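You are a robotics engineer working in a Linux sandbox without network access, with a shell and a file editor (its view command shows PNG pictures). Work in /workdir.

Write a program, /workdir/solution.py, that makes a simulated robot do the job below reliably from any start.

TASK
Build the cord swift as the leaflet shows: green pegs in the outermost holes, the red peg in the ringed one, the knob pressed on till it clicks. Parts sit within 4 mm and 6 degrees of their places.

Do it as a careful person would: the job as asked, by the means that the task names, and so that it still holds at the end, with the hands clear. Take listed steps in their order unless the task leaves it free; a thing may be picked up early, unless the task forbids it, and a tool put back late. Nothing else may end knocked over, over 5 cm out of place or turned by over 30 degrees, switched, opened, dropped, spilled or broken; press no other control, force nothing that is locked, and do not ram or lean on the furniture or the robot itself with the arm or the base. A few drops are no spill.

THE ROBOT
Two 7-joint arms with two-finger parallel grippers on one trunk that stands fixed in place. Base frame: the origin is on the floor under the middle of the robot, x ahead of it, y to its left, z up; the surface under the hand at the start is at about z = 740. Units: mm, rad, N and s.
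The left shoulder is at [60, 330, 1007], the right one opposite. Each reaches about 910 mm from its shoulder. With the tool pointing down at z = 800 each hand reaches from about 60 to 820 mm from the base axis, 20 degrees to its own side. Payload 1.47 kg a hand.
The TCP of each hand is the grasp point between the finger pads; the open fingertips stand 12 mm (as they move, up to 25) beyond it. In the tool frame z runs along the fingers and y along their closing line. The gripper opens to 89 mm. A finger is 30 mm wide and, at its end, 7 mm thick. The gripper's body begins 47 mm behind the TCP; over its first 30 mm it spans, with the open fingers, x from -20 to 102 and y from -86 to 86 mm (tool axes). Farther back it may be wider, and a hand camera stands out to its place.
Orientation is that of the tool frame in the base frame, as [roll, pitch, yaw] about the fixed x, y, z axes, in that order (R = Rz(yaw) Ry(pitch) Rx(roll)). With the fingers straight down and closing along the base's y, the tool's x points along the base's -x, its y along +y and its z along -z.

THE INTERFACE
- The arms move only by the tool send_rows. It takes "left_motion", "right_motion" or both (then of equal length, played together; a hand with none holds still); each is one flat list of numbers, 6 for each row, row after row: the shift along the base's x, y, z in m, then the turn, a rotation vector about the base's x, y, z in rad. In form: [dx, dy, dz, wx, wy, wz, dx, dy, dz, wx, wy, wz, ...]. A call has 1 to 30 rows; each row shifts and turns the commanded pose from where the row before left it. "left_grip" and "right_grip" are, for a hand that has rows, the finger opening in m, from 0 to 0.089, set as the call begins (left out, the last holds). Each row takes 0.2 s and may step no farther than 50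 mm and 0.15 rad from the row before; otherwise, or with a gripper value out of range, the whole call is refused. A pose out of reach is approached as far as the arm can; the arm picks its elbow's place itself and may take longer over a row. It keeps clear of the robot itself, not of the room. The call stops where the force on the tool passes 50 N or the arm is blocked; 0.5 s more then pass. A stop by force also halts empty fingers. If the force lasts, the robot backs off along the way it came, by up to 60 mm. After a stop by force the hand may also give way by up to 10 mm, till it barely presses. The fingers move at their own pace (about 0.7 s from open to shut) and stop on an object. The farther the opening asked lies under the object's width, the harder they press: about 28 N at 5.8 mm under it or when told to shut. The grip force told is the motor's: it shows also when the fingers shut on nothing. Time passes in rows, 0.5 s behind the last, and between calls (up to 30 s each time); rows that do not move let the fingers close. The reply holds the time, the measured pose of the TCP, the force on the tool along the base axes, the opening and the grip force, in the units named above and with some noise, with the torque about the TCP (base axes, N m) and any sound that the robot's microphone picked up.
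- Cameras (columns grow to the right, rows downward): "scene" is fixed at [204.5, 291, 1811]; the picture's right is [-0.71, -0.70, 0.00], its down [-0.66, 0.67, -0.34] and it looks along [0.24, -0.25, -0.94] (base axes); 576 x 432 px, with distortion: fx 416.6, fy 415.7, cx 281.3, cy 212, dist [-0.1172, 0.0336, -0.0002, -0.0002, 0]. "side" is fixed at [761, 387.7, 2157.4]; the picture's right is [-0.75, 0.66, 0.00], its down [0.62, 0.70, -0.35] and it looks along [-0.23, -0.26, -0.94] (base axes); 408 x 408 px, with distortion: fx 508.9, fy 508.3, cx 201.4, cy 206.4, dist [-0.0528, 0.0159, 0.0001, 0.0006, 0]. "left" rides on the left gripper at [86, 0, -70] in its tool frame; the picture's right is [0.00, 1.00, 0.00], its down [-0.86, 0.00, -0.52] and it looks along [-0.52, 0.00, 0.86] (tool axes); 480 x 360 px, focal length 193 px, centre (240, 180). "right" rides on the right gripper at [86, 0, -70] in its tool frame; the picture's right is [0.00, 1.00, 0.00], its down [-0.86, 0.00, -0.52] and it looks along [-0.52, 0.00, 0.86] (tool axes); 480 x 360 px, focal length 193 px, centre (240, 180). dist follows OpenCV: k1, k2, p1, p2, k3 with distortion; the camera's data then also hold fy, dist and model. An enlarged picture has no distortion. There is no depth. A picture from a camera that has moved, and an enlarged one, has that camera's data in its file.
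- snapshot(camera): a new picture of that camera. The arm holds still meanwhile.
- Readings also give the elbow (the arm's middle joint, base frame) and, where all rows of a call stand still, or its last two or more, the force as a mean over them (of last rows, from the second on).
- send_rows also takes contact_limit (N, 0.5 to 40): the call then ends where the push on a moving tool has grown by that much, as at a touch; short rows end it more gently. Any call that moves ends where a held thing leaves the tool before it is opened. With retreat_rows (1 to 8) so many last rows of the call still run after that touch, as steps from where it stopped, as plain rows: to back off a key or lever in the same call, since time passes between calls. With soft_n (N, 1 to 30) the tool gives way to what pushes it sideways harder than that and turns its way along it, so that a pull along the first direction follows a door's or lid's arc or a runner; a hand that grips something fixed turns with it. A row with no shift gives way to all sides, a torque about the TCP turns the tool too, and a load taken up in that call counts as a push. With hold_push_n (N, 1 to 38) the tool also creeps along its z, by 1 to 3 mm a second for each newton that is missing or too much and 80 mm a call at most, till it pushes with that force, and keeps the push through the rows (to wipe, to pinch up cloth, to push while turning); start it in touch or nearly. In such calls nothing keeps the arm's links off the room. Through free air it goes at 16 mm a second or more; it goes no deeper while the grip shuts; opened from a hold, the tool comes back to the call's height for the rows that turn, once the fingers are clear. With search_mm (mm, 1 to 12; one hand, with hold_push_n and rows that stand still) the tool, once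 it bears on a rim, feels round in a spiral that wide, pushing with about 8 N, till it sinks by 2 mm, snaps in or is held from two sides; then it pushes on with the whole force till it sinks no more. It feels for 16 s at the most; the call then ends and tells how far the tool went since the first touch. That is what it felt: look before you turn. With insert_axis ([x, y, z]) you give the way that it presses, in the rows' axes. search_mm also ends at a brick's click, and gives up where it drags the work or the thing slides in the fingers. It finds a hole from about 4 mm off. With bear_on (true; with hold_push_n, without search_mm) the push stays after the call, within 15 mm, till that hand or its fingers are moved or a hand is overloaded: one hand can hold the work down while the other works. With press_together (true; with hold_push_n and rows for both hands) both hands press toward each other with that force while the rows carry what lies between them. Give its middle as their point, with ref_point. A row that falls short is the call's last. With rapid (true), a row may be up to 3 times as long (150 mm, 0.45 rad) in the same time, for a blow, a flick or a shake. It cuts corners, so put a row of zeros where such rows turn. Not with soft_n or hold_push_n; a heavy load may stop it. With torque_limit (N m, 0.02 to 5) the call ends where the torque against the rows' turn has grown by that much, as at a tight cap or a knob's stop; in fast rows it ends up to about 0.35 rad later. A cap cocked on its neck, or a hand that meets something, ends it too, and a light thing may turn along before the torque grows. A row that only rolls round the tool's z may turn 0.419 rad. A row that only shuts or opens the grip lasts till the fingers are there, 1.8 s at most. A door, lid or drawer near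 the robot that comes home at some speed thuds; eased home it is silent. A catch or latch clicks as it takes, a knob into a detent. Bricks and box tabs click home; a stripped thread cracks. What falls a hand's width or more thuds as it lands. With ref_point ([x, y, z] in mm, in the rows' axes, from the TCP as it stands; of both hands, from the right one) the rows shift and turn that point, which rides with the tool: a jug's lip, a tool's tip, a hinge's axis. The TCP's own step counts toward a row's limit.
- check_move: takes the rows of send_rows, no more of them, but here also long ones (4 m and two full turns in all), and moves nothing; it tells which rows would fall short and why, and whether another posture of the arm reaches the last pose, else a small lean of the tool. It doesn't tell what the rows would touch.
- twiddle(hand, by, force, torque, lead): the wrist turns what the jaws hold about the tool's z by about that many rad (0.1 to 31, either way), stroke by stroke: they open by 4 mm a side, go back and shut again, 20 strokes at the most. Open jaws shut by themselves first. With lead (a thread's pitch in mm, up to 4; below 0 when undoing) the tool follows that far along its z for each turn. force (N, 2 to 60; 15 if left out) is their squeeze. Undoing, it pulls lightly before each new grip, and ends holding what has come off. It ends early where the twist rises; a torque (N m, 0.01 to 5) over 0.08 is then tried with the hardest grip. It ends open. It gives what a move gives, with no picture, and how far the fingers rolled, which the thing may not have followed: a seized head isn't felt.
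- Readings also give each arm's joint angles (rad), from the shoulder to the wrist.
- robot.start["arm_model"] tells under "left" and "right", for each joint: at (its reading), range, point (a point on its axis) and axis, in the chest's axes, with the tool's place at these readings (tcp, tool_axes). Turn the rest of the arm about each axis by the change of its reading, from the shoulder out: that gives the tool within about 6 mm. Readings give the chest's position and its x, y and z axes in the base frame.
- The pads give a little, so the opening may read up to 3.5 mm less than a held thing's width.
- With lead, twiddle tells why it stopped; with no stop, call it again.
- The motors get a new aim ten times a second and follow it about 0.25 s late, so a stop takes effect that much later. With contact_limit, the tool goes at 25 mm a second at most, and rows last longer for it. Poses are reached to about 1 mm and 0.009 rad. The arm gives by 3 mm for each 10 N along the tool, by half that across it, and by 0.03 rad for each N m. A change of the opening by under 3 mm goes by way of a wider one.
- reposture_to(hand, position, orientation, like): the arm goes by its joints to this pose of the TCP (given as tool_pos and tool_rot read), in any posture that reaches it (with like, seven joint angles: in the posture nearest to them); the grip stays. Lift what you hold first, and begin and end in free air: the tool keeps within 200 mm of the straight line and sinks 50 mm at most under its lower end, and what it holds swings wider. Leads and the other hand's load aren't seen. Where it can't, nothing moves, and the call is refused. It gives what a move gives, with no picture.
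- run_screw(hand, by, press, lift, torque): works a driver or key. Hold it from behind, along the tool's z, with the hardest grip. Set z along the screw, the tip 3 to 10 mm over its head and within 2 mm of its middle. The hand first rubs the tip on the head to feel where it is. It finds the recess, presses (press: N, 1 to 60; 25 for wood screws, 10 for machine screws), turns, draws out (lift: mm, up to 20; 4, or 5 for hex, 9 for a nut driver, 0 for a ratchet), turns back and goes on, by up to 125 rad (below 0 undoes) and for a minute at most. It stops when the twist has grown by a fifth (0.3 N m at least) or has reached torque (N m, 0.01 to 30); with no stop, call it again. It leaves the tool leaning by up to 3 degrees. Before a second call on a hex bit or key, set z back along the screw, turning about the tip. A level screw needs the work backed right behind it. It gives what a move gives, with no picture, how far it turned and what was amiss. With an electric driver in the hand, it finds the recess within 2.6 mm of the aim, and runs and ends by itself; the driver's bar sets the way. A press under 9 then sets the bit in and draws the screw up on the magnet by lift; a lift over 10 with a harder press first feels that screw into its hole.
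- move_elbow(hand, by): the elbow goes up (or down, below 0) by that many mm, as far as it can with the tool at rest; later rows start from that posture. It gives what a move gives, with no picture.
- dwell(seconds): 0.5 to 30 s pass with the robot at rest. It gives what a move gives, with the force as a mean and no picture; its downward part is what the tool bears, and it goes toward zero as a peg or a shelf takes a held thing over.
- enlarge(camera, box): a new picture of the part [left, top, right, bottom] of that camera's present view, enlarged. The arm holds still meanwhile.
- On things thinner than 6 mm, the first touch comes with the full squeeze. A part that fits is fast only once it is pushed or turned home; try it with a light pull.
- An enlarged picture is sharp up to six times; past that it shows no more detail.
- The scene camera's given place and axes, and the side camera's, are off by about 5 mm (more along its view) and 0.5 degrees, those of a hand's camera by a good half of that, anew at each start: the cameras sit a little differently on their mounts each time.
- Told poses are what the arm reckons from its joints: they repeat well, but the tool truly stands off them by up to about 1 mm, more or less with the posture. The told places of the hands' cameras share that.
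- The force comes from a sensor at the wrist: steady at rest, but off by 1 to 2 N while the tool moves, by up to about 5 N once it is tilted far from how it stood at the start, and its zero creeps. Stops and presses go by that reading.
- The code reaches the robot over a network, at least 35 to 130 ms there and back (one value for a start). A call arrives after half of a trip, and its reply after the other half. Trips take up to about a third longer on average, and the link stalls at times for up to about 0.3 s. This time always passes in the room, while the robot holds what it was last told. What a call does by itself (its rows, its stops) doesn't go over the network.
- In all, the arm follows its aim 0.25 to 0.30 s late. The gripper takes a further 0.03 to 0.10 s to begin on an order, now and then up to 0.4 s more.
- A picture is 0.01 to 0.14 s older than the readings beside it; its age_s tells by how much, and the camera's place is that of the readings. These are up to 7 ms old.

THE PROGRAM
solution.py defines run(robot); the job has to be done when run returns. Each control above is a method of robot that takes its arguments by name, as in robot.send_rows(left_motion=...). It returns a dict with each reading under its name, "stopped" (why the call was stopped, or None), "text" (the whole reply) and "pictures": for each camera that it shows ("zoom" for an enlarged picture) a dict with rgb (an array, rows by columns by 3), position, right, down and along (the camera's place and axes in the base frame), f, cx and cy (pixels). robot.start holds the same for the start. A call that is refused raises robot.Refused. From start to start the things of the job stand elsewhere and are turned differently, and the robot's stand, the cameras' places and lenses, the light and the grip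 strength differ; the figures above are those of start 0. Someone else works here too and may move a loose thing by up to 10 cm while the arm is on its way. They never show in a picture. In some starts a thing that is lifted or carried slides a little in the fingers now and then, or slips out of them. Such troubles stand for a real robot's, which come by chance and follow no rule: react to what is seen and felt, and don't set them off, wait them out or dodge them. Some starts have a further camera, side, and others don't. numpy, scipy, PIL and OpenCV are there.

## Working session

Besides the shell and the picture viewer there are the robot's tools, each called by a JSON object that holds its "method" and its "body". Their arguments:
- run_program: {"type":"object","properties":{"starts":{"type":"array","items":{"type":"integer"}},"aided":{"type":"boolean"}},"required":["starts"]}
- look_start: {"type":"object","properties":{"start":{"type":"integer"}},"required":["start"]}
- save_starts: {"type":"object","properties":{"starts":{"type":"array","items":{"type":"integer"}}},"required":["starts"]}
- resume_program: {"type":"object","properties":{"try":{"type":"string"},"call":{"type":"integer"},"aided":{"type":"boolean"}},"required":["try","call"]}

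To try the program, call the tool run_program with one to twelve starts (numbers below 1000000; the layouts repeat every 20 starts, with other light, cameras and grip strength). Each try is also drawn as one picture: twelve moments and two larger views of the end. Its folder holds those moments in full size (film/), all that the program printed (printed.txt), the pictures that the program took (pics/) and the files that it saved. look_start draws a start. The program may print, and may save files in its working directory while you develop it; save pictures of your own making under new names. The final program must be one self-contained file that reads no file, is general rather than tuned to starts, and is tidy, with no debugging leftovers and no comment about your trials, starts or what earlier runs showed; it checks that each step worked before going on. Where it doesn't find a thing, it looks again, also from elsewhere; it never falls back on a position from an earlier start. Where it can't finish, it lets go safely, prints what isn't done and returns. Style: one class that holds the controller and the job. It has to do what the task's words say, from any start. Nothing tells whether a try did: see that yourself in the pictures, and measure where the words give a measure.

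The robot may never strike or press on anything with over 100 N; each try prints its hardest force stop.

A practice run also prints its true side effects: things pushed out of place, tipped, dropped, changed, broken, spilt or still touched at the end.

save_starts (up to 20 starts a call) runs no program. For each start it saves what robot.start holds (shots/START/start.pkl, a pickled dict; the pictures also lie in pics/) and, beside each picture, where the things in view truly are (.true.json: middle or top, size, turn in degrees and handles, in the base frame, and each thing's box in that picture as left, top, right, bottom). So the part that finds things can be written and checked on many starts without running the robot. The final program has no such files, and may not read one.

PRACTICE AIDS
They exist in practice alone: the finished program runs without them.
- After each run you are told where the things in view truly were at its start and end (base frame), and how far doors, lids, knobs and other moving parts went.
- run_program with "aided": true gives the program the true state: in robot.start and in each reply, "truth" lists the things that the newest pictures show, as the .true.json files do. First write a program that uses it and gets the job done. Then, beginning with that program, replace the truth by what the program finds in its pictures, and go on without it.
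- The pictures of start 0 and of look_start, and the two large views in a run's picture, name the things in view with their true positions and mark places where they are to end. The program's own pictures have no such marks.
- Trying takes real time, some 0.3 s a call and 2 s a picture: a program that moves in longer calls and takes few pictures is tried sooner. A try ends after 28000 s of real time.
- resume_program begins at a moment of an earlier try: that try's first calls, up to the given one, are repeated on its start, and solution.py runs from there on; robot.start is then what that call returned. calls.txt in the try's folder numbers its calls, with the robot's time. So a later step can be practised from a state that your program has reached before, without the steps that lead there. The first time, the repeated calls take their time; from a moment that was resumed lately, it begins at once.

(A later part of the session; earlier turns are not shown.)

```bash
cd /workdir && ls && wc -l part*.py dev.py g.py solution.py && cat mk.sh
```

```text
cal1.py
cal2.py
cal3.py
col.py
dbg.py
dev.py
e1.py
e2.py
e3.py
ed.py
ex.py
fake.py
fix9.pkl
fv.py
g.py
geo.py
ik.py
lay.py
lg.sh
m1.py
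mk.sh
mot.py
off.py
old
part1.py
part2.py
part3.py
part4.py
pics
q1.py
q10.py
q11.py
q2.py
q3.py
q4.py
q5.py
q6.py
q7.py
q8.py
q9.py
runs
shots
sl.py
solution.py
start0
survey_run.py
t1.py
t2.py
t3.py
t4.py
t5.py
t6.py
t7.py
v
ws.py
x1.py
   428 part1.py
   186 part2.py
   137 part3.py
   691 part4.py
   103 dev.py
  1442 g.py
  1545 solution.py
  4532 total
cd /workdir; cat part1.py part2.py part3.py part4.py > g.py; cat g.py dev.py | sed "s/^#INJECT#/$1/" > solution.py
```

```bash
cd /workdir && cat part1.py
```

```text
"""Builds the cord swift of the leaflet. Units: mm, rad, N. A pose is a 4 x 4 matrix in the base frame."""

from collections import Counter
from functools import cache, reduce
from itertools import product
from types import SimpleNamespace

import cv2
import numpy as np
from numpy.linalg import inv, norm
from scipy.ndimage import gaussian_filter1d
from scipy.spatial.transform import Rotation

TABLE = 740.0
SIDE = {"left": 1, "right": -1}
SHOULDER = {hand: np.array([60.0, 330.0 * side, 1007.0]) for hand, side in SIDE.items()}
PARK = {hand: np.array([370.0, 315.0 * side, 1220.0]) for hand, side in SIDE.items()}
PARKED_JOINTS = [0.05, -0.42, 0, 1.71, 0, 1.86, 0.05]
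CAMERA = np.array([86.0, 0, -70])  # in the tool frame
OPEN = 89.0
HOVER = 60.0  # how high over a grasp the hand looks
ROOM = 28.0  # how far a loose part has to lie from the swift
PATIENCE = 12  # how many moves one step of the leaflet may take
ROUNDS = 30  # how often the table may be surveyed
FIXED = 1e-4  # the spread of what a fit is not to change


# ---------------------------------------------------------------- geometry

def wrap(angle):
    return (angle + np.pi) % (2 * np.pi) - np.pi


def frame(shift=(0, 0, 0), turn=(0, 0, 0)):
    """A pose, or a stack of poses, from a shift and a rotation vector."""
    pose = np.tile(np.eye(4), (*np.shape(turn)[:-1], 1, 1))
    pose[..., :3, :3] = Rotation.from_rotvec(turn).as_matrix()
    pose[..., :3, 3] = shift
    return pose


def upright(x=0, y=0, z=0, yaw=0):
    return frame((x, y, z), (0, 0, yaw))


def raised(pose, by):
    return upright(z=by) @ pose


def drawn_back(tool, by):
    """A tool pose moved upward within the plane of its fingers."""
    return frame(by * ((0, 0, 1) - tool[2, 1] * tool[:3, 1])) @ tool


def apply(pose, points):
    """Points in the frame of a pose, or of each of a stack of poses, as seen from outside."""
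    return points @ np.swapaxes(pose[..., :3, :3], -1, -2) + pose[..., None, :3, 3]


def heading(pose):
    return np.arctan2(pose[1, 0], pose[0, 0])


def lean(pose):
    return np.arccos(np.clip(pose[2, 2], -1, 1))


def rotation_between(a, b):
    return Rotation.from_matrix(b[:3, :3] @ a[:3, :3].T).as_rotvec()


def tool_pose(point, yaw=0.0, tilt=0.0):
    """The fingers point down and the camera stands out toward yaw; tilt swings the fingertips that way."""
    return upright(*point, yaw) @ frame(turn=(0, -tilt, 0)) @ np.diag([1.0, -1, -1, 1])


def tool_yaw(pose):
    return np.arctan2(pose[..., 0, 1], -pose[..., 1, 1])


def bearing(hand, pose):
    return np.arctan2(pose[..., 1, 3] - SHOULDER[hand][1], pose[..., 0, 3] - SHOULDER[hand][0])


def box(xs, ys, zs):
    return np.array(list(product(xs, ys, zs)), float)


def box_faces(solid):
    """The planes of the box round a solid, each as its outward normal and offset."""
    return np.c_[np.vstack([np.eye(3), -np.eye(3)]), np.r_[-solid.max(0), solid.min(0)]]


def box_skin(solid, spacing=13):
    """Points all over the box round a solid."""
    low, high = solid.min(0), solid.max(0)
    points = box(*[np.linspace(a, b, int((b - a) // spacing) + 2) for a, b in zip(low, high)])
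    return points[((points == low) | (points == high)).any(1)]


def lathe(*profile, corners=32):
    """The corners of a round solid, from pairs of radius and height."""
    angle = np.arange(corners) * 2 * np.pi / corners
    return np.vstack([np.c_[r * np.cos(angle), r * np.sin(angle), np.full(corners, z)] for r, z in profile])


# ---------------------------------------------------------------- the kit

def shape(solids, colour=None, lines=(), is_round=False):
    """A thing made of convex solids, with its origin in the middle of its underside."""
    corners = np.vstack(solids)
    size = np.ptp(corners, axis=0)
    return SimpleNamespace(solids=solids, colour=colour, lines=lines, is_round=is_round, size=size, corners=corners,
                           middle=upright(z=size[2] / 2), faces=box_faces(corners), skin=box_skin(corners),
                           rim=box_skin(corners * (1, 1, 0 if size[2] < 30 else 1), 30))


def ring(corners, facing, window=None):
    """The edge of a flat, level patch that faces up (1) or down (-1); it may show only through a window."""
    return SimpleNamespace(corners=corners, facing=facing, window=window)


def hole(x, top, bottom):
    """The rims of a chamfered hole, as seen from either end."""
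    lines = []
    for near, far, way in ((top, bottom, 1), (bottom, top, -1)):
        outer, mouth, end = (lathe(rim) + (x, 0, 0) for rim in ((6.6, near), (5.4, near - 1.2 * way),
                                                                 (5.4, far + 1.2 * way)))
        lines += [ring(outer, way), ring(mouth, way), ring(end, way, mouth)]
    return lines


def bar(length, width, height, colour, peg_holes=()):
    """A bar with a half-lap notch, which opens upward in the pale ones."""
    half, gap, sides = length / 2, width / 2 + 0.4, (-width / 2, width / 2)
    ends = (gap, half), (-half, -gap)
    notched, web = (1, (0, height / 2)) if colour == "pale" else (-1, (height / 2, height))
    lines = [ring(box(xs, sides, (height * (way > 0),)), way) for way in (1, -1)
             for xs in (ends if way == notched else [(-half, half)])]
    for x in (0, *peg_holes, *(-x for x in peg_holes)):
        lines += hole(x, height, 0) if x else hole(0, *web[::-1])
    return shape([*(box(xs, sides, (0, height)) for xs in ends), box((-half, half), sides, web)], colour, lines)


def disc(radius, height, chamfer, colour):
    profile = (radius - chamfer, 0), (radius, chamfer), (radius, height - chamfer), (radius - chamfer, height)
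    return shape([lathe(*profile)], colour, hole(0, height, 0), is_round=True)


def peg(length, colour):
    return shape([lathe((3.7, 0), (5, 1.3), (5, 26)), lathe((7, 26), (7, length - 3.5), (4.5, length))], colour,
                 is_round=True)


def ball(radius, centre, colour):
    latitudes = np.linspace(-np.arcsin(centre / radius), np.pi / 2, 14)
    solid = lathe(*zip(radius * np.cos(latitudes), centre + radius * np.sin(latitudes)))
    return shape([solid], colour, [ring(solid[:32], -1), ring(lathe((4.5, 0)), -1)], is_round=True)


def wedge(depth, width, height, colour):
    """A stand whose front slopes up and away."""
    sides = (-width / 2, width / 2)
    form = shape([np.vstack([box((-depth / 2, depth / 2), sides, (0,)), box((depth / 2,), sides, (height,))])], colour)
    form.faces[2] = np.array([-height, 0, depth, -height * depth / 2]) / np.hypot(height, depth)
    return form


def open_fingers():
    """Pad, plate and rib of both wide-open fingers, in the tool frame."""
    arc = np.linspace(0, np.pi / 2, 5)
    solids = []
    for half, faces, tip, r in ((14, (44.35, 46.3), 10.3, 0.5), (16.4, (46.3, 51.4), 11.4, 3.4),
                                (8.6, (51, 58.2), 1.7, 3.1)):
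        profile = [*zip(half - r + r * np.cos(arc), tip - r + r * np.sin(arc)), (half, -28)]
        slab = np.array([(s * x, y, z) for x, z in profile for s in (1, -1) for y in faces])
        solids += [slab, slab * (1, -1, 1)]
    return shape(solids, "black")


GREEN_PEGS = [f"green peg {i}" for i in (1, 2, 3, 4)]
PEGS = [*GREEN_PEGS, "red peg"]
SHAPES = {
    "pale foot": bar(260, 40, 28, "pale"),
    "dark foot": bar(260, 40, 28, "dark"),
    "axle": shape([lathe((3.8, 0), (5, 1.2), (5, 73.8), (3.8, 75)), lathe((3.5, 75), (3.5, 86), (2.5, 87))],
                  "steel", [ring(lathe(rim), 1) for rim in ((5, 73.8), (2.5, 87))], is_round=True),
    "spacer": disc(25, 20, 2, "white"),
    "pale arm": bar(360, 32, 20, "pale", (80, 120, 160)),
    "dark arm": bar(360, 32, 20, "dark", (80, 120, 160)),
    "collar": disc(15, 10, 1.2, "yellow"),
    "knob": ball(16, 11, "yellow"),
    **{name: peg(110, "green") for name in GREEN_PEGS},
    "red peg": peg(60, "red"),
    "block": shape([box((-144, 144), (-25, 25), (0, 28))], "wood"),
    "leaflet": wedge(193, 420, 265, "white"),
}
RING = shape([lathe((14, 0), (14, 1))], "red")
# The leaflet's steps: what a part goes on, its place there, how far it slides in, and how high over its underside
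# the fingertips end when they hold it.
STEPS = {
    name: SimpleNamespace(support=support, place=place, lead=lead, fingers=fingers)
    for name, support, place, lead, fingers in (
        ("pale foot", "site", upright(), 0, 4),
        ("dark foot", "pale foot", upright(yaw=np.pi / 2), 28, 4),
        ("axle", "dark foot", upright(z=3), 25, 47),
        ("spacer", "dark foot", upright(z=28), 63, 3),
        ("pale arm", "dark foot", upright(z=48, yaw=-np.pi / 2), 43, 3),
        ("dark arm", "pale arm", upright(yaw=np.pi / 2), 43, 3),
        ("collar", "dark arm", upright(z=20), 23, 1.5),
        ("knob", "dark arm", upright(z=32), 11, 2),
        (GREEN_PEGS[0], "pale arm", upright(160, 0, 6), 14, 80),
        (GREEN_PEGS[1], "pale arm", upright(-160, 0, 6), 14, 80),
        (GREEN_PEGS[2], "dark arm", upright(160, 0, 6), 14, 80),
        (GREEN_PEGS[3], "dark arm", upright(-160, 0, 6), 14, 80),
        ("red peg", "dark arm", upright(80, 0, 6), 14, 33),
    )
}
# Where along the block its pegs stand.
IN_BLOCK = dict(zip([*GREEN_PEGS[:2], "red peg", *GREEN_PEGS[2:], "axle"], range(-120, 121, 48)))
# Colours against the table's: ranges of log(red / blue), log(red / green) and log(brightness).
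COLOURS = {
    "table": ((-0.3, 0.1), (-0.06, 0.06), (-0.9, 0.35)),
    "pale": ((0.52, 1.0), (0.2, 0.42), (0.15, 2)),
    "dark": ((0.45, 1.0), (0.3, 0.55), (-0.8, 0.05)),
    "wood": ((0.55, 1.1), (0.25, 0.5), (-0.3, 2)),
    "white": ((0.15, 0.48), (0.07, 0.25), (0.35, 2)),
    "yellow": ((1.0, 3), (0.15, 0.5), (-0.6, 2)),
    "green": ((0.1, 0.7), (-0.6, -0.07), (-1, 1)),
    "red": ((0.7, 3), (0.62, 3), (-1, 1)),
}
# How red, green and blue change outward over the edge of a colour that stands out from all others.
CONTRAST = {"black": (0.13, 0.13, 0.13), "green": (0.4, -0.8, 0.4), "red": (-0.7, 0.5, 0.2),
            "yellow": (-0.3, -0.3, 0.6)}


def finger_tip(width):
    """How far the fingertips stand beyond the TCP at an opening."""
    return np.sqrt(55**2 - (width / 2 - 9) ** 2) - 30


def gripper_solids(width):
    """Boxes round the fingers, their links and the gripper's body, in the tool frame."""
    half, tip = width / 2, finger_tip(width)
    side = [box((-17, 17), (half - 0.5, half + 7.5), (tip - 42, tip - 2.5)),
            box((-14, 14), (half - 0.5, half + 7.5), (tip - 3, tip + 0.3)),
            box((-10, 10), (half, half + 15), (tip - 60, tip - 8)),
            box((-10, 10), (half - 8, half + 34), (tip - 75, tip - 42)),
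            box((-8, 8), (half, half + 53), (tip - 90, tip - 60))]
    return side + [b * (1, -1, 1) for b in side] + [box((-27, 27), (-52, 52), (-110, -47))]


# ---------------------------------------------------------------- fitting outlines to pictures

def project(view, points):
    seen = apply(inv(view.pose), points)
    depth = np.maximum(seen[..., 2], 1.0)
    return view.centre + view.focal * seen[..., :2] / depth[..., None], depth


def hull(view, solid, pose):
    """The corners of a solid that make up its outline, and their places in the picture."""
    pixels = project(view, apply(pose, solid))[0]
    order = cv2.convexHull(pixels.astype(np.float32), returnPoints=False).ravel()
    return solid[order], pixels[order]


def within(polygon, pixels):
    normal = (np.roll(polygon, -1, axis=0) - polygon)[:, ::-1] * (1, -1)
    return (pixels @ normal.T - (polygon * normal).sum(1)).max(1) < 0


def hidden(view, points, covers):
    """Which points lie in or behind the boxes round the covers, a list of poses with their solids."""
    found = np.zeros(len(points), bool)
    for pose, solids in covers:
        start, eye = apply(inv(pose), points), apply(inv(pose), view.pose[None, :3, 3])
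        ray = eye - start + 1e-6
        for solid in solids:
            a, b = (solid.min(0) - start) / ray, (solid.max(0) - start) / ray
            enter, leave = np.minimum(a, b).max(1), np.maximum(a, b).min(1)
            found |= (leave > np.maximum(enter, 2.5 / norm(ray, axis=1))) & (enter < 1)
    return found


def trace(view, solid, pose, spacing):
    """Points along the outline of a convex solid, their places in the picture and their outward normals there."""
    corners, pixels = hull(view, solid, pose)
    edge = np.roll(pixels, -1, axis=0) - pixels
    length = norm(edge, axis=1) + 1e-9
    ends = np.cumsum(length)
    at = np.linspace(0, ends[-1], int(np.clip(ends[-1] / spacing, 12, 1500)), endpoint=False)
    i = np.searchsorted(ends, at, side="right")
    rest = ((ends[i] - at) / length[i])[:, None]
    points = apply(pose, corners[i] * rest + np.roll(corners, -1, axis=0)[i] * (1 - rest))
    return points, project(view, points)[0], edge[i, ::-1] * (1, -1) / length[i, None]


def outline(view, form, pose, covers):
    """Visible points of a shape's outline and hole rims, their outward normals in the picture, and which are rims."""
    polygons = [hull(view, solid, pose)[1] for solid in form.solids]
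    found = []
    for solid in form.solids:
        points, pixels, normals = trace(view, solid, pose, 5)
        keep = ~np.any([within(polygon, pixels + 1.5 * normals) for polygon in polygons], axis=0)
        found.append(np.c_[points, pixels, normals, np.zeros(len(keep))][keep])
    eye = (inv(pose) @ view.pose)[:3, 3]
    for edge in form.lines:
        if (eye[2] - edge.corners[0, 2]) * edge.facing > 0.3 * norm(eye - edge.corners, axis=1).min():
            points, pixels, normals = trace(view, edge.corners, pose, 5)
            keep = ~hidden(view, points + 1.5 * edge.facing * pose[:3, 2], [(pose, form.solids)])
            if edge.window is not None:
                keep = within(hull(view, edge.window, pose)[1], pixels + 2 * normals)
            found.append(np.c_[points, pixels, normals, np.ones(len(keep))][keep])
    points, pixels, normals, on_rim = np.split(np.vstack(found), (3, 5, 7), axis=1)
    keep = ((pixels > 4) & (pixels < np.array(view.rgb.shape[1::-1]) - 5)).all(1)
    keep[keep] = ~hidden(view, points[keep], covers + view.covers)
    return points[keep], normals[keep], on_rim[keep, 0] > 0


def edge_strength(slope, mean, kind):
    """From 0 to 1, how much of an edge of that kind there is where the colour has this slope and this mean."""
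    change = slope / (mean + 6)
    if kind in CONTRAST:
        strength = np.maximum(change @ np.float32(CONTRAST[kind]), 0)
    else:
        r, g, b = np.moveaxis(change, -1, 0)
        strength = np.hypot(np.hypot(r - b, r - g) / 2, (r + g + b) * (0.1 if kind == "steel" else 0.027))
    return strength / (strength + 0.08)


def edge_maps(rgb, kind, blur):
    """The blurred edge strength at every pixel, for each of 16 directions."""
    image, mean = (cv2.GaussianBlur(rgb, (0, 0), sigma) for sigma in (0.8, 3))
    across, down = cv2.Sobel(image, -1, 1, 0) / 4, cv2.Sobel(image, -1, 0, 1) / 4
    return np.array([cv2.GaussianBlur(edge_strength(across * cos + down * sin, mean, kind), (0, 0), blur)
                     for cos, sin, _ in np.float32(lathe((1, 0), corners=16))])


def sight(view, form, pose, basis, covers):
    """A shape's outline in a view, and how many pixels each point moves as the shape moves in the basis."""
    points, normal, rim = outline(view, form, pose, covers)
    pixels, depth = project(view, points)
    pull = np.dstack([np.broadcast_to(np.eye(2) * view.focal, (len(points), 2, 2)), view.centre - pixels])
    pull = pull / depth[:, None, None] @ view.pose[:3, :3].T @ basis[:3, :3]
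    flow = np.dstack([pull, np.cross(apply(inv(basis), points)[:, None], pull)])
    kind = form.colour if form.colour in (*CONTRAST, "steel") else "any"
    return SimpleNamespace(view=view, pixels=pixels, normal=normal, rim=rim, flow=flow, scale=view.focal / depth,
                           outward=np.einsum("ni,nij->nj", normal, flow), kinds=((kind, ~rim), ("steel", rim)))


def outline_scores(seen, moves, blur):
    """For each of the moves, how much edge lies under the outline."""
    score = np.zeros(len(moves))
    stride = 1 + len(seen.pixels) // 200
    for kind, which in seen.kinds:
        i = np.flatnonzero(which)[::stride]
        if len(i):
            way = np.rint(np.arctan2(seen.normal[i, 1], seen.normal[i, 0]) * 8 / np.pi).astype(int) % 16
            u, v = (np.rint(seen.pixels[i, k] + moves @ seen.flow[i, k].T).astype(np.int32).clip(0, size - 1)
                    for k, size in enumerate(seen.view.rgb.shape[1::-1]))
            left, top = max(u.min() - 12, 0), max(v.min() - 12, 0)
            maps = edge_maps(seen.view.rgb[top:v.max() + 13, left:u.max() + 13], kind, blur)
            score += maps[way, v - top, u - left].sum(1) * stride
    return score


def nearest_edges(seen, window):
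    """For each outline point, how far out along its normal the picture's edge lies, and how strong that is."""
    offsets = np.arange(-window - 4, window + 4.1, 0.5)
    line = seen.pixels[:, None] + offsets[:, None] * seen.normal[:, None]
    tangent = seen.normal[:, None, ::-1] * (1, -1)
    rgb = np.mean([cv2.remap(seen.view.rgb, (line + k * tangent).astype(np.float32), None, cv2.INTER_LINEAR,
                             borderMode=cv2.BORDER_REPLICATE) for k in (-1.3, 0, 1.3)], axis=0)
    slope, mean = 4 * gaussian_filter1d(rgb, 1.6, axis=1, order=1), gaussian_filter1d(rgb, 6, axis=1)
    s = np.zeros(rgb.shape[:2])
    for kind, which in seen.kinds:
        s[which] = edge_strength(slope[which], mean[which], kind)
    peak = (s >= np.roll(s, 1, 1)) & (s >= np.roll(s, -1, 1)) & (s > 0.17) & (np.abs(offsets) <= window)
    k = np.argmax(peak * s * (1 - 0.3 * (offsets / window) ** 2), axis=1)
    rows = np.arange(len(k))
    before, at, after = s[rows, k - 1], s[rows, k], s[rows, k + 1]
    found = peak[rows, k]
    return (offsets[k] + 0.25 * (after - before) / np.maximum(2 * at - before - after, 1e-6)) * found, at * found


def fit_outline(form, pose, basis, sigma, views, covers):
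    """Moves a pose till the shape's outline lies on the pictures' edges; sigma is how far it may be off, as a shift
    and a turn in the basis. Returns the pose and the share of the visible outline that found an edge."""
    sigma = np.asarray(sigma, float)
    move = np.zeros(6)

    def moved():
        return basis @ frame(move[:3], move[3:]) @ inv(basis) @ pose

    def sights():
        found = [sight(view, form, moved(), basis @ frame(move[:3]), covers) for view in views]
        return [seen for seen in found if len(seen.pixels) >= 8]

    span, step = 2.5 * sigma, np.inf
    while step > 2:
        if not (seen := sights()):
            return pose, 0.0
        gain = np.max([np.percentile(np.abs(s.outward), 85, axis=0) for s in seen], axis=0) + 1e-6
        step = 1.5
        while np.prod(2 * np.rint(span * gain / step) + 1) > 8000:
            step *= 1.15
        axes = [np.arange(-n, n + 1) * step / g for n, g in zip(np.rint(span * gain / step), gain)]
        grid = np.stack(np.meshgrid(*axes), -1).reshape(-1, 6)
        score = sum(outline_scores(s, grid, 0.5 * step) for s in seen)
        move += grid[np.argmax(score * (1 - 0.008 * (((move + grid) / sigma) ** 2).sum(1)))]
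        span = np.minimum(0.7 * span, 1.5 * step / gain)
    # Two further unknowns take up how far blur and chamfers shift all outer edges and all rims.
    prior = np.r_[sigma, 0.3, 0.3] ** -2
    for window in (4.0, 3.0, 3.0, 2.5, 2.5):
        if not (seen := sights()):
            return pose, 0.0
        shift, strength = map(np.concatenate, zip(*[nearest_edges(s, window) for s in seen]))
        slopes = np.vstack([np.c_[s.outward, ~s.rim, s.rim] for s in seen])
        noise = np.concatenate([0.4 + 0.08 * s.scale for s in seen])
        change = np.zeros(8)
        for _ in range(4):
            miss = (shift - slopes @ change) / noise
            weight = strength / (1 + miss**2 / window) ** 2 / noise**2 * min(1, 120 / len(miss))
            change = np.linalg.solve(slopes.T @ (slopes * weight[:, None]) + np.diag(prior),
                                     slopes.T @ (weight * shift) - prior * np.r_[move, 0, 0])
        move += change[:6]
    return moved(), float(np.mean((strength > 0) & (np.abs(miss) < 2)))
```

```bash
cd /workdir && cat part2.py part3.py
```

```text
# ---------------------------------------------------------------- finding things on the table

CELL = 3.0
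CELLS = np.dstack(np.meshgrid(np.arange(150, 1250, CELL), np.arange(-750, 750, CELL), indexing="ij"))


def silhouette(view, pose, solids):
    mask = np.zeros(view.rgb.shape[:2], np.uint8)
    for solid in solids:
        cv2.fillConvexPoly(mask, np.rint(hull(view, solid, pose)[1]).astype(np.int32), 1)
    return mask


def colours(view):
    """For each colour, how well every pixel matches it; and which pixels the gripper leaves free."""
    if view.colours is None:
        free = np.float32(~np.any([silhouette(view, *cover) for cover in view.covers], axis=0))
        free = cv2.erode(free, np.ones((7, 7)), borderType=cv2.BORDER_CONSTANT, borderValue=0)
        rgb = cv2.GaussianBlur(view.rgb, (0, 0), 0.6) + 4
        ahead = rgb[(free > 0) & ((np.indices(free.shape)[0] < view.centre[1]) | (view.focal > 250))]
        blue = ahead[:, 2] / ahead[:, 0]
        r, g, b = np.moveaxis(np.log(rgb / np.median(ahead[blue > 0.87 * np.percentile(blue, 92)], axis=0)), -1, 0)
        features = np.dstack([r - b, r - g, (r + g + b) / 3])
        # Steel has no colour of its own; it shows as a light streak where it mirrors the ceiling.
        grey = rgb.mean(2).clip(0, 255)
        streak = np.log(grey / cv2.medianBlur(np.uint8(grey), 2 * round(view.focal / 24) + 1))
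        view.colours = {"free": free, "steel": (streak / 0.35).clip(0, 1) * free}
        for name, ranges in COLOURS.items():
            low, high = np.float32(ranges).T
            inside = np.minimum(features - low, high - features) / np.float32([0.15, 0.08, 0.15])
            view.colours[name] = (inside.min(2) + 1).clip(0, 1) * free
    return view.colours


def sample(view, image, points):
    return cv2.remap(image, project(view, points)[0].astype(np.float32), None, cv2.INTER_LINEAR)


def from_above(views, colour, height):
    """A map of where a colour lies at a height. Any view that sees the table through a cell clears it."""
    cells = np.dstack([CELLS, np.full(CELLS.shape[:2], height)])
    layers = [sample(view, np.dstack([colours(view)[name] for name in (colour, "free", "table")]), cells)
              for view in views]
    match, free, table = np.moveaxis(np.array(layers), -1, 0)
    return table.max(0) if colour == "table" else match.sum(0) / (free.sum(0) + 0.01) * (1 - table.max(0))


def footprint(pose, size, margin):
    """The cells of the map within a margin of a rectangle."""
    local = (CELLS - pose[:2, 3]) @ upright(yaw=heading(pose))[:2, :2]
    return (np.abs(local) < np.asarray(size[:2]) / 2 + margin).all(-1)


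def patches(evidence, size, is_round, count):
    """The places where a patch of that length and width stands out most from its surroundings, with their scores."""
    reach = np.ceil((np.hypot(*size[:2]) / 2 + 12) / CELL)
    offsets = np.dstack(np.mgrid[-reach:reach + 1, -reach:reach + 1]) * CELL
    yaws = [0] if is_round else np.arange(0, np.pi, 14 / size[0]) - np.pi / 2
    scores = []
    for yaw in yaws:
        along, across = np.moveaxis(np.abs(offsets @ upright(yaw=yaw)[:2, :2]), -1, 0)
        if is_round:
            along = across = np.hypot(along, across)
        along, across = along - size[0] / 2, across - size[1] / 2
        inside, sides, ends = (along < 0) & (across < 0), np.abs(across - 6) < 4, np.abs(along - 7) < 5
        if not is_round:
            sides, ends = sides & (along < 0), ends & (across < 0)
        kernel = inside / inside.sum() - 0.5 * sides / sides.sum() - 0.5 * ends / ends.sum()
        scores.append(cv2.filter2D(evidence, -1, kernel, borderType=cv2.BORDER_CONSTANT))
    best, turn = np.max(scores, axis=0), np.argmax(scores, axis=0)
    found = []
    for _ in range(count):
        cell = np.unravel_index(np.argmax(best), best.shape)
        found.append((upright(*CELLS[cell], TABLE, yaws[turn[cell]]), best[cell]))
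        best[footprint(found[-1][0], size, 8)] = 0
    return found


# ---------------------------------------------------------------- finding a part that lies anyhow

def laid(form):
    """The pose of a round part on its side, with its middle over the origin and its top toward x."""
    return upright(z=form.size[0] / 2) @ frame(turn=(0, np.pi / 2, 0)) @ inv(form.middle)


def on_side(form, pose):
    return form.is_round and lean(pose) > 0.7


def stance(form, pose):
    """The frame under the middle of a part, whether it stands or lies; it is level if the part rests flat."""
    return pose @ inv(laid(form)) if on_side(form, pose) else pose


def askew(form, pose):
    base = stance(form, pose)
    return lean(base) > 0.01 or abs(base[2, 3] - TABLE) > 1


def rested(form, pose):
    """The nearest pose in which a part rests flat on the table."""
    if on_side(form, pose):
        return upright(*(pose @ form.middle)[:2, 3], TABLE, heading(stance(form, levelled(form, pose)))) @ laid(form)
    return upright(*(pose @ upright(z=form.size[2]))[:2, 3], TABLE, heading(pose))


def levelled(form, pose):
    """The same pose with the part turned about its own axis till its y is level."""
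    up = pose[2, :3]
    turn = (0, 0, np.arctan2(-up[1], -up[0])) if form.is_round else (np.arctan2(-up[1], up[2]), 0, 0)
    return pose @ form.middle @ frame(turn=turn) @ inv(form.middle)


def lookalikes(name, pose):
    """The poses in which a part fills about the same room as in this one."""
    form = SHAPES[name]
    middle = levelled(form, pose) @ form.middle
    if not form.is_round:
        middles = [raised(middle, height) for height in (0, 10, 20)]
    elif name in IN_BLOCK:
        middles = [middle, middle @ frame(turn=(0, np.pi, 0))]
    else:
        tipped = [] if name == "knob" else [*lathe((0.6, 0), corners=5), *lathe((1.3, 0), corners=5)]
        middles = [frame(middle[:3, 3], turn) for turn in [(0, 0, 0), *tipped]]
    return [middle @ inv(form.middle) for middle in middles]


def traces(view, colour, table, things):
    """Three layers: where a view shows a colour, where that can't come from the room or the things (pairs of shape
    and pose), and how high the things rise that may hide something."""
    match = colours(view)[colour]
    pixels = np.dstack(np.indices(match.shape)[::-1])
    eye = inv(table.pose) @ view.pose
    rays = np.dstack([(pixels - view.centre) / view.focal, np.ones(match.shape)]) @ eye[:3, :3].T
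    ground = eye[:2, 3] + rays[..., :2] * eye[2, 3] / np.maximum(-rays[..., 2:], 0.01)
    telling = colours(view)["free"] * ((np.abs(ground) < table.size / 2 - 8).all(-1) | (colour in ("green", "red")))
    tops = np.zeros_like(match)
    for form, pose in things:
        mask = silhouette(view, pose, form.solids) > 0
        alike = colour in (form.colour, "steel") or match[mask].sum() > 0.2 * mask.sum()
        printed = form is SHAPES["leaflet"]
        margin = round(view.focal / (40 if alike and printed else 150))
        mask = cv2.dilate(np.uint8(mask), np.ones((2 * margin + 1,) * 2)) > 0
        telling[mask] *= not (alike or printed)
        tops[mask] = np.maximum(tops[mask], apply(pose, form.corners)[:, 2].max())
    return np.dstack([cv2.GaussianBlur(match, (0, 0), view.focal / 300), telling, tops])


def hunt(form, views, table, things, places):
    """From poses scattered round some places, climbs to the one in which a shape best covers the traces of its
    colour; low poses are the likelier ones. Returns it with its score."""
    random = np.random.default_rng(0)
    images = [traces(view, form.colour, table, things) for view in views]
    body = (form.skin - form.middle[:3, 3]) * (1 - np.minimum(0.35, 9 / form.size))
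    body = body[random.permutation(len(body))[:40]]
    dull = (body[:, 2] < 25) & (form.colour == "steel")  # upright steel shines only at its top

    def score(poses):
        points = apply(poses, body)
        showing = np.where(dull, 1 - poses[:, 2, 2:3] ** 2, 1)
        showing /= showing.mean(1, keepdims=True)
        votes, voters = 0, 1.5
        for view, image in zip(views, images):
            match, telling, top = np.moveaxis(sample(view, image, points), -1, 0)
            weight = showing * telling * np.maximum(match, points[..., 2] > top)
            votes, voters = votes + (weight * match**2).mean(1), voters + weight.mean(1)
        sunk = np.maximum(TABLE - points[..., 2].min(1), 0)
        return votes / voters * np.exp((TABLE - poses[:, 2, 3]) / 300 - sunk / 10)

    total = 30000
    lying, propped = random.random((2, total)) < 0.5
    pitch = lying * form.is_round * np.pi / 2 + propped * random.normal(0, 40 / form.size.max(), total)
    poses = frame(places[random.integers(len(places), size=total)] + random.normal(0, (15, 15, 0), (total, 3)),
                  Rotation.from_euler("yz", np.c_[pitch, random.uniform(0, 2 * np.pi, total)]).as_rotvec())
    poses[:, 2, 3] += np.abs(poses[:, 2, :3]) @ form.size / 2 + propped * np.abs(random.normal(0, 30, total))
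    scores = np.concatenate([score(some) for some in np.split(poses, 10)])
    for kept, spread in zip(np.geomspace(800, 100, 90).astype(int), np.geomspace(10, 1, 90)):
        best = np.argsort(-scores)[:kept]
        poses, scores = poses[best], scores[best]
        steps = random.normal(0, spread, (kept, 6)) * (random.random((kept, 6)) < 0.5)
        trial = poses @ frame(steps[:, :3], steps[:, 3:] * 2 / form.size.max())
        tried = score(trial)
        poses[tried > scores], scores = trial[tried > scores], np.maximum(tried, scores)
    return poses[np.argmax(scores)] @ inv(form.middle), scores.max()


# ---------------------------------------------------------------- reach and clearance

def obstacle(faces, pose):
    """The planes round a thing in the base frame; it counts as solid down to the floor."""
    planes = faces @ inv(pose)
    return np.delete(planes, np.argmin(planes[:, 2]), axis=0)


def clearances(points, obstacles):
    """For each set of points, its least distance from each obstacle."""
    if points.size > 500000:
        return np.concatenate([clearances(half, obstacles) for half in np.array_split(points, 2)])
    planes, points = np.float32(obstacles).transpose(1, 0, 2), np.float32(points)
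    return reduce(np.maximum, (points @ plane[:, :3].T + plane[:, 3] for plane in planes)).min(-2)


def crowding(points, obstacles):
    """For each set of points, a cost for coming near the obstacles; infinite where it may touch one."""
    gaps = clearances(points + (0, 0, 3), obstacles)
    return np.where(gaps < 1.5, np.inf, np.maximum(25 - gaps, 0) ** 2 / 150 + np.maximum(4 - gaps, 0) ** 2).sum(-1)


def strain(hand, poses, leeway=0):
    """How awkward tool poses are for an arm with its elbow up; infinite where it can't take them, or where they come
    too near the other, parked arm. With leeway, the limits are a little wider."""
    def unit(v):
        return v / norm(v, axis=-1, keepdims=True)

    def dot(a, b):
        return (a * b).sum(-1, keepdims=True)

    axis = poses[..., :3, 2]
    flange = poses[..., :3, 3] - 247 * axis - SHOULDER[hand]
    forearm = outward = unit(flange * (1, 1, 0))
    for _ in range(3):
        offset = unit(forearm - dot(forearm, axis) * axis)
        wrist = flange - 76 * offset
        reach = norm(wrist, axis=-1, keepdims=True)
        corner = np.arccos(np.clip((reach**2 + 351**2 - 298**2) / (2 * 351 * reach), -1, 1))
        slope = np.arcsin(wrist[..., 2:] / reach) - corner - 0.22
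        forearm = unit(wrist * (1, 1, 0)) * np.cos(slope) + np.sin(slope) * (0, 0, 1)
    bend = np.arccos(dot(forearm, axis))
    twist = np.abs(np.arctan2(dot(offset, poses[..., :3, 1]), dot(offset, poses[..., :3, 0])))
    beside = np.array([flange, flange + 100 * axis]) + SHOULDER[hand] - PARK[hand] * (1, -1, 1)
    apart = np.hypot(np.maximum(beside[..., :1] - 60, 0), np.maximum(beside[..., 1:2] * SIDE[hand], 0)).min(0)
    cost = (np.maximum(np.abs(reach - 395) - 195, 0) / 30) ** 2 + (np.maximum(0.7 - bend, 0) / 0.3) ** 2 + twist**2 / 4
    possible = ((np.abs(reach - 395) < 245 + 5 * leeway) & (bend > 0.28 - 0.08 * leeway) & (twist < 2.2 + 0.6 * leeway)
                & (dot(offset, outward) > 0.2 - 0.2 * leeway) & (apart > 150 - 15 * leeway))
    return np.where(possible, cost + (np.maximum(220 - apart, 0) / 40) ** 2, np.inf)[..., 0]


@cache
def hand_skin(width):
    """Points all over the gripper, its camera and the wrist, in the tool frame."""
    beside = [box((76, 106), (-14, 14), (-100, -68)), box((-58, -27), (-18, 18), (-122, -85))]
    wrist = box_skin(box((-48, 48), (-52, 52), (-330, -110)), 30)
    return np.vstack([*map(box_skin, gripper_solids(width) + beside), wrist])


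def pinch(x, height, tilt, width):
    """The tool pose that grips a part of that width at x, with the fingers' lowest point at a height."""
    back = 13 * np.clip(tilt / 0.6, -1, 1)
    drop = (13 - abs(back)) * abs(np.sin(tilt)) + 3.4 * (1 - np.cos(tilt))
    return tool_pose((x, 0, height + drop), 0, tilt) @ frame((back, 0, -finger_tip(width)))


@cache
def grasps(name, sideways):
    """Tool poses on a part, by kind of grasp and by turn that leaves the part looking the same; and the kinds' costs.
    Sideways grasps are for a round part that lies on its side."""
    form = SHAPES[name]
    length, width, height = form.size
    if sideways:
        offsets = np.linspace(8 - height / 2, height / 2 - 8, 2 * int(height / 28) + 1) * (height > 28)
        kinds = [(inv(laid(form)) @ upright(yaw=end) @ pinch(x, level, tilt, width),
                  1 + abs(tilt) + (x / 35) ** 2 + (level > 0))
                 for x, tilt, end, level in product(offsets, (-0.5, -0.25, 0, 0.3, 0.55, 0.8, 1.05), (0, np.pi),
                                                    (-8, 0.5) if width < 20 else (3,))]
    else:
        offsets = {0: 0, -7: 5} if form.is_round and width > 20 else {
            x: (x / 35) ** 2 + 1.5 * (x > 0) for x in np.outer((0, 20, 44, 56, 70, 90, 110, 140), (1, -1)).flat
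            if abs(x) <= max(length / 2 - 15, 0)}
        kinds = [(pinch(x, STEPS[name].fingers + up, tilt, width), offsets[x] + max(3 * tilt, -8 * tilt) + up / 4)
                 for x, tilt, up in product(offsets, (-0.3, 0, 0.15, 0.3, 0.45, 0.6, 0.8),
                                            (0, 12) if height > 50 else (0,))]
    turns = np.array([upright(yaw=yaw) for yaw in np.arange(0, 2 * np.pi, np.pi / 12 if form.is_round else np.pi)])
    poses, costs = zip(*kinds)
    return turns @ np.array(poses)[:, None], np.array(costs)


def grasp_costs(tools, opening, obstacles, failures):
    """For each hand, what these tool poses cost. The fingers have to close level and the camera has to stay high;
    poses near one at which the hand has failed cost more."""
    costs = np.array([np.maximum(strain(hand, tools), strain(hand, raised(tools, 1.5 * HOVER))) for hand in SIDE])
    roll = np.abs(tools[..., 2, 1])
    lookout = tools[..., 2, :3] @ CAMERA
    costs += np.where((roll < 0.35) & (lookout > -15), 30 * roll**2 + (np.minimum(lookout - 40, 0) / 25) ** 2, np.inf)
    for hand, pose in failures:
        costs[list(SIDE).index(hand)] += 8 * np.exp(-(((tools - pose) * (1, 1, 1, 0.015)) ** 2).sum((-1, -2)))
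    usable = np.isfinite(costs).any(0)
    if usable.any():
        near = obstacles[clearances(tools[usable][:, :3, 3] * (1, 1, 0), obstacles) < 330]
        costs[:, usable] += np.concatenate([crowding(apply(some, hand_skin(opening)), near)
                                            for some in np.array_split(tools[usable], usable.sum() // 50 + 1)])
    return costs


def line(hand, start, end, step=35.0, twist=0.0):
    """Tool poses along a straight line, turning the way round that keeps the wrist off its stops."""
    first = bearing(hand, start) + twist + wrap(tool_yaw(start) - bearing(hand, start) - twist)
    last = bearing(hand, end) + wrap(tool_yaw(end) - bearing(hand, end))
    slant = upright(yaw=-first) @ start
    swing = rotation_between(slant, upright(yaw=-last) @ end)
    slant[:3, 3] = 0
    count = int(max(norm((end - start)[:3, 3]) / step, np.hypot(last - first, norm(swing)) / 0.12)) + 1
    return [upright(*(start + (end - start) * t)[:3, 3], first + (last - first) * t) @ frame(turn=swing * t) @ slant
            for t in np.arange(1, count + 1) / count]


def spots(table, spacing, turns):
    """Upright poses all over the table."""
    xs, ys = (np.arange(-size / 2 + 30, size / 2 - 30, spacing) for size in table.size)
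    grid = np.array(list(product(xs, ys, turns)))
    return table.pose @ frame(grid * (1, 1, 0), grid * (0, 0, 1))


def plan(name, poses):
    """Points round a thing, let down to the floor so that only distances to the sides count."""
    return apply(poses, SHAPES[name].rim) * (1, 1, 0) + (0, 0, TABLE - 60)


def before(name, poses):
    """Those of the poses whose parts go on before this one."""
    earlier = list(STEPS)[:list(STEPS).index(name)]
    return {part: pose for part, pose in poses.items() if part in earlier}
```

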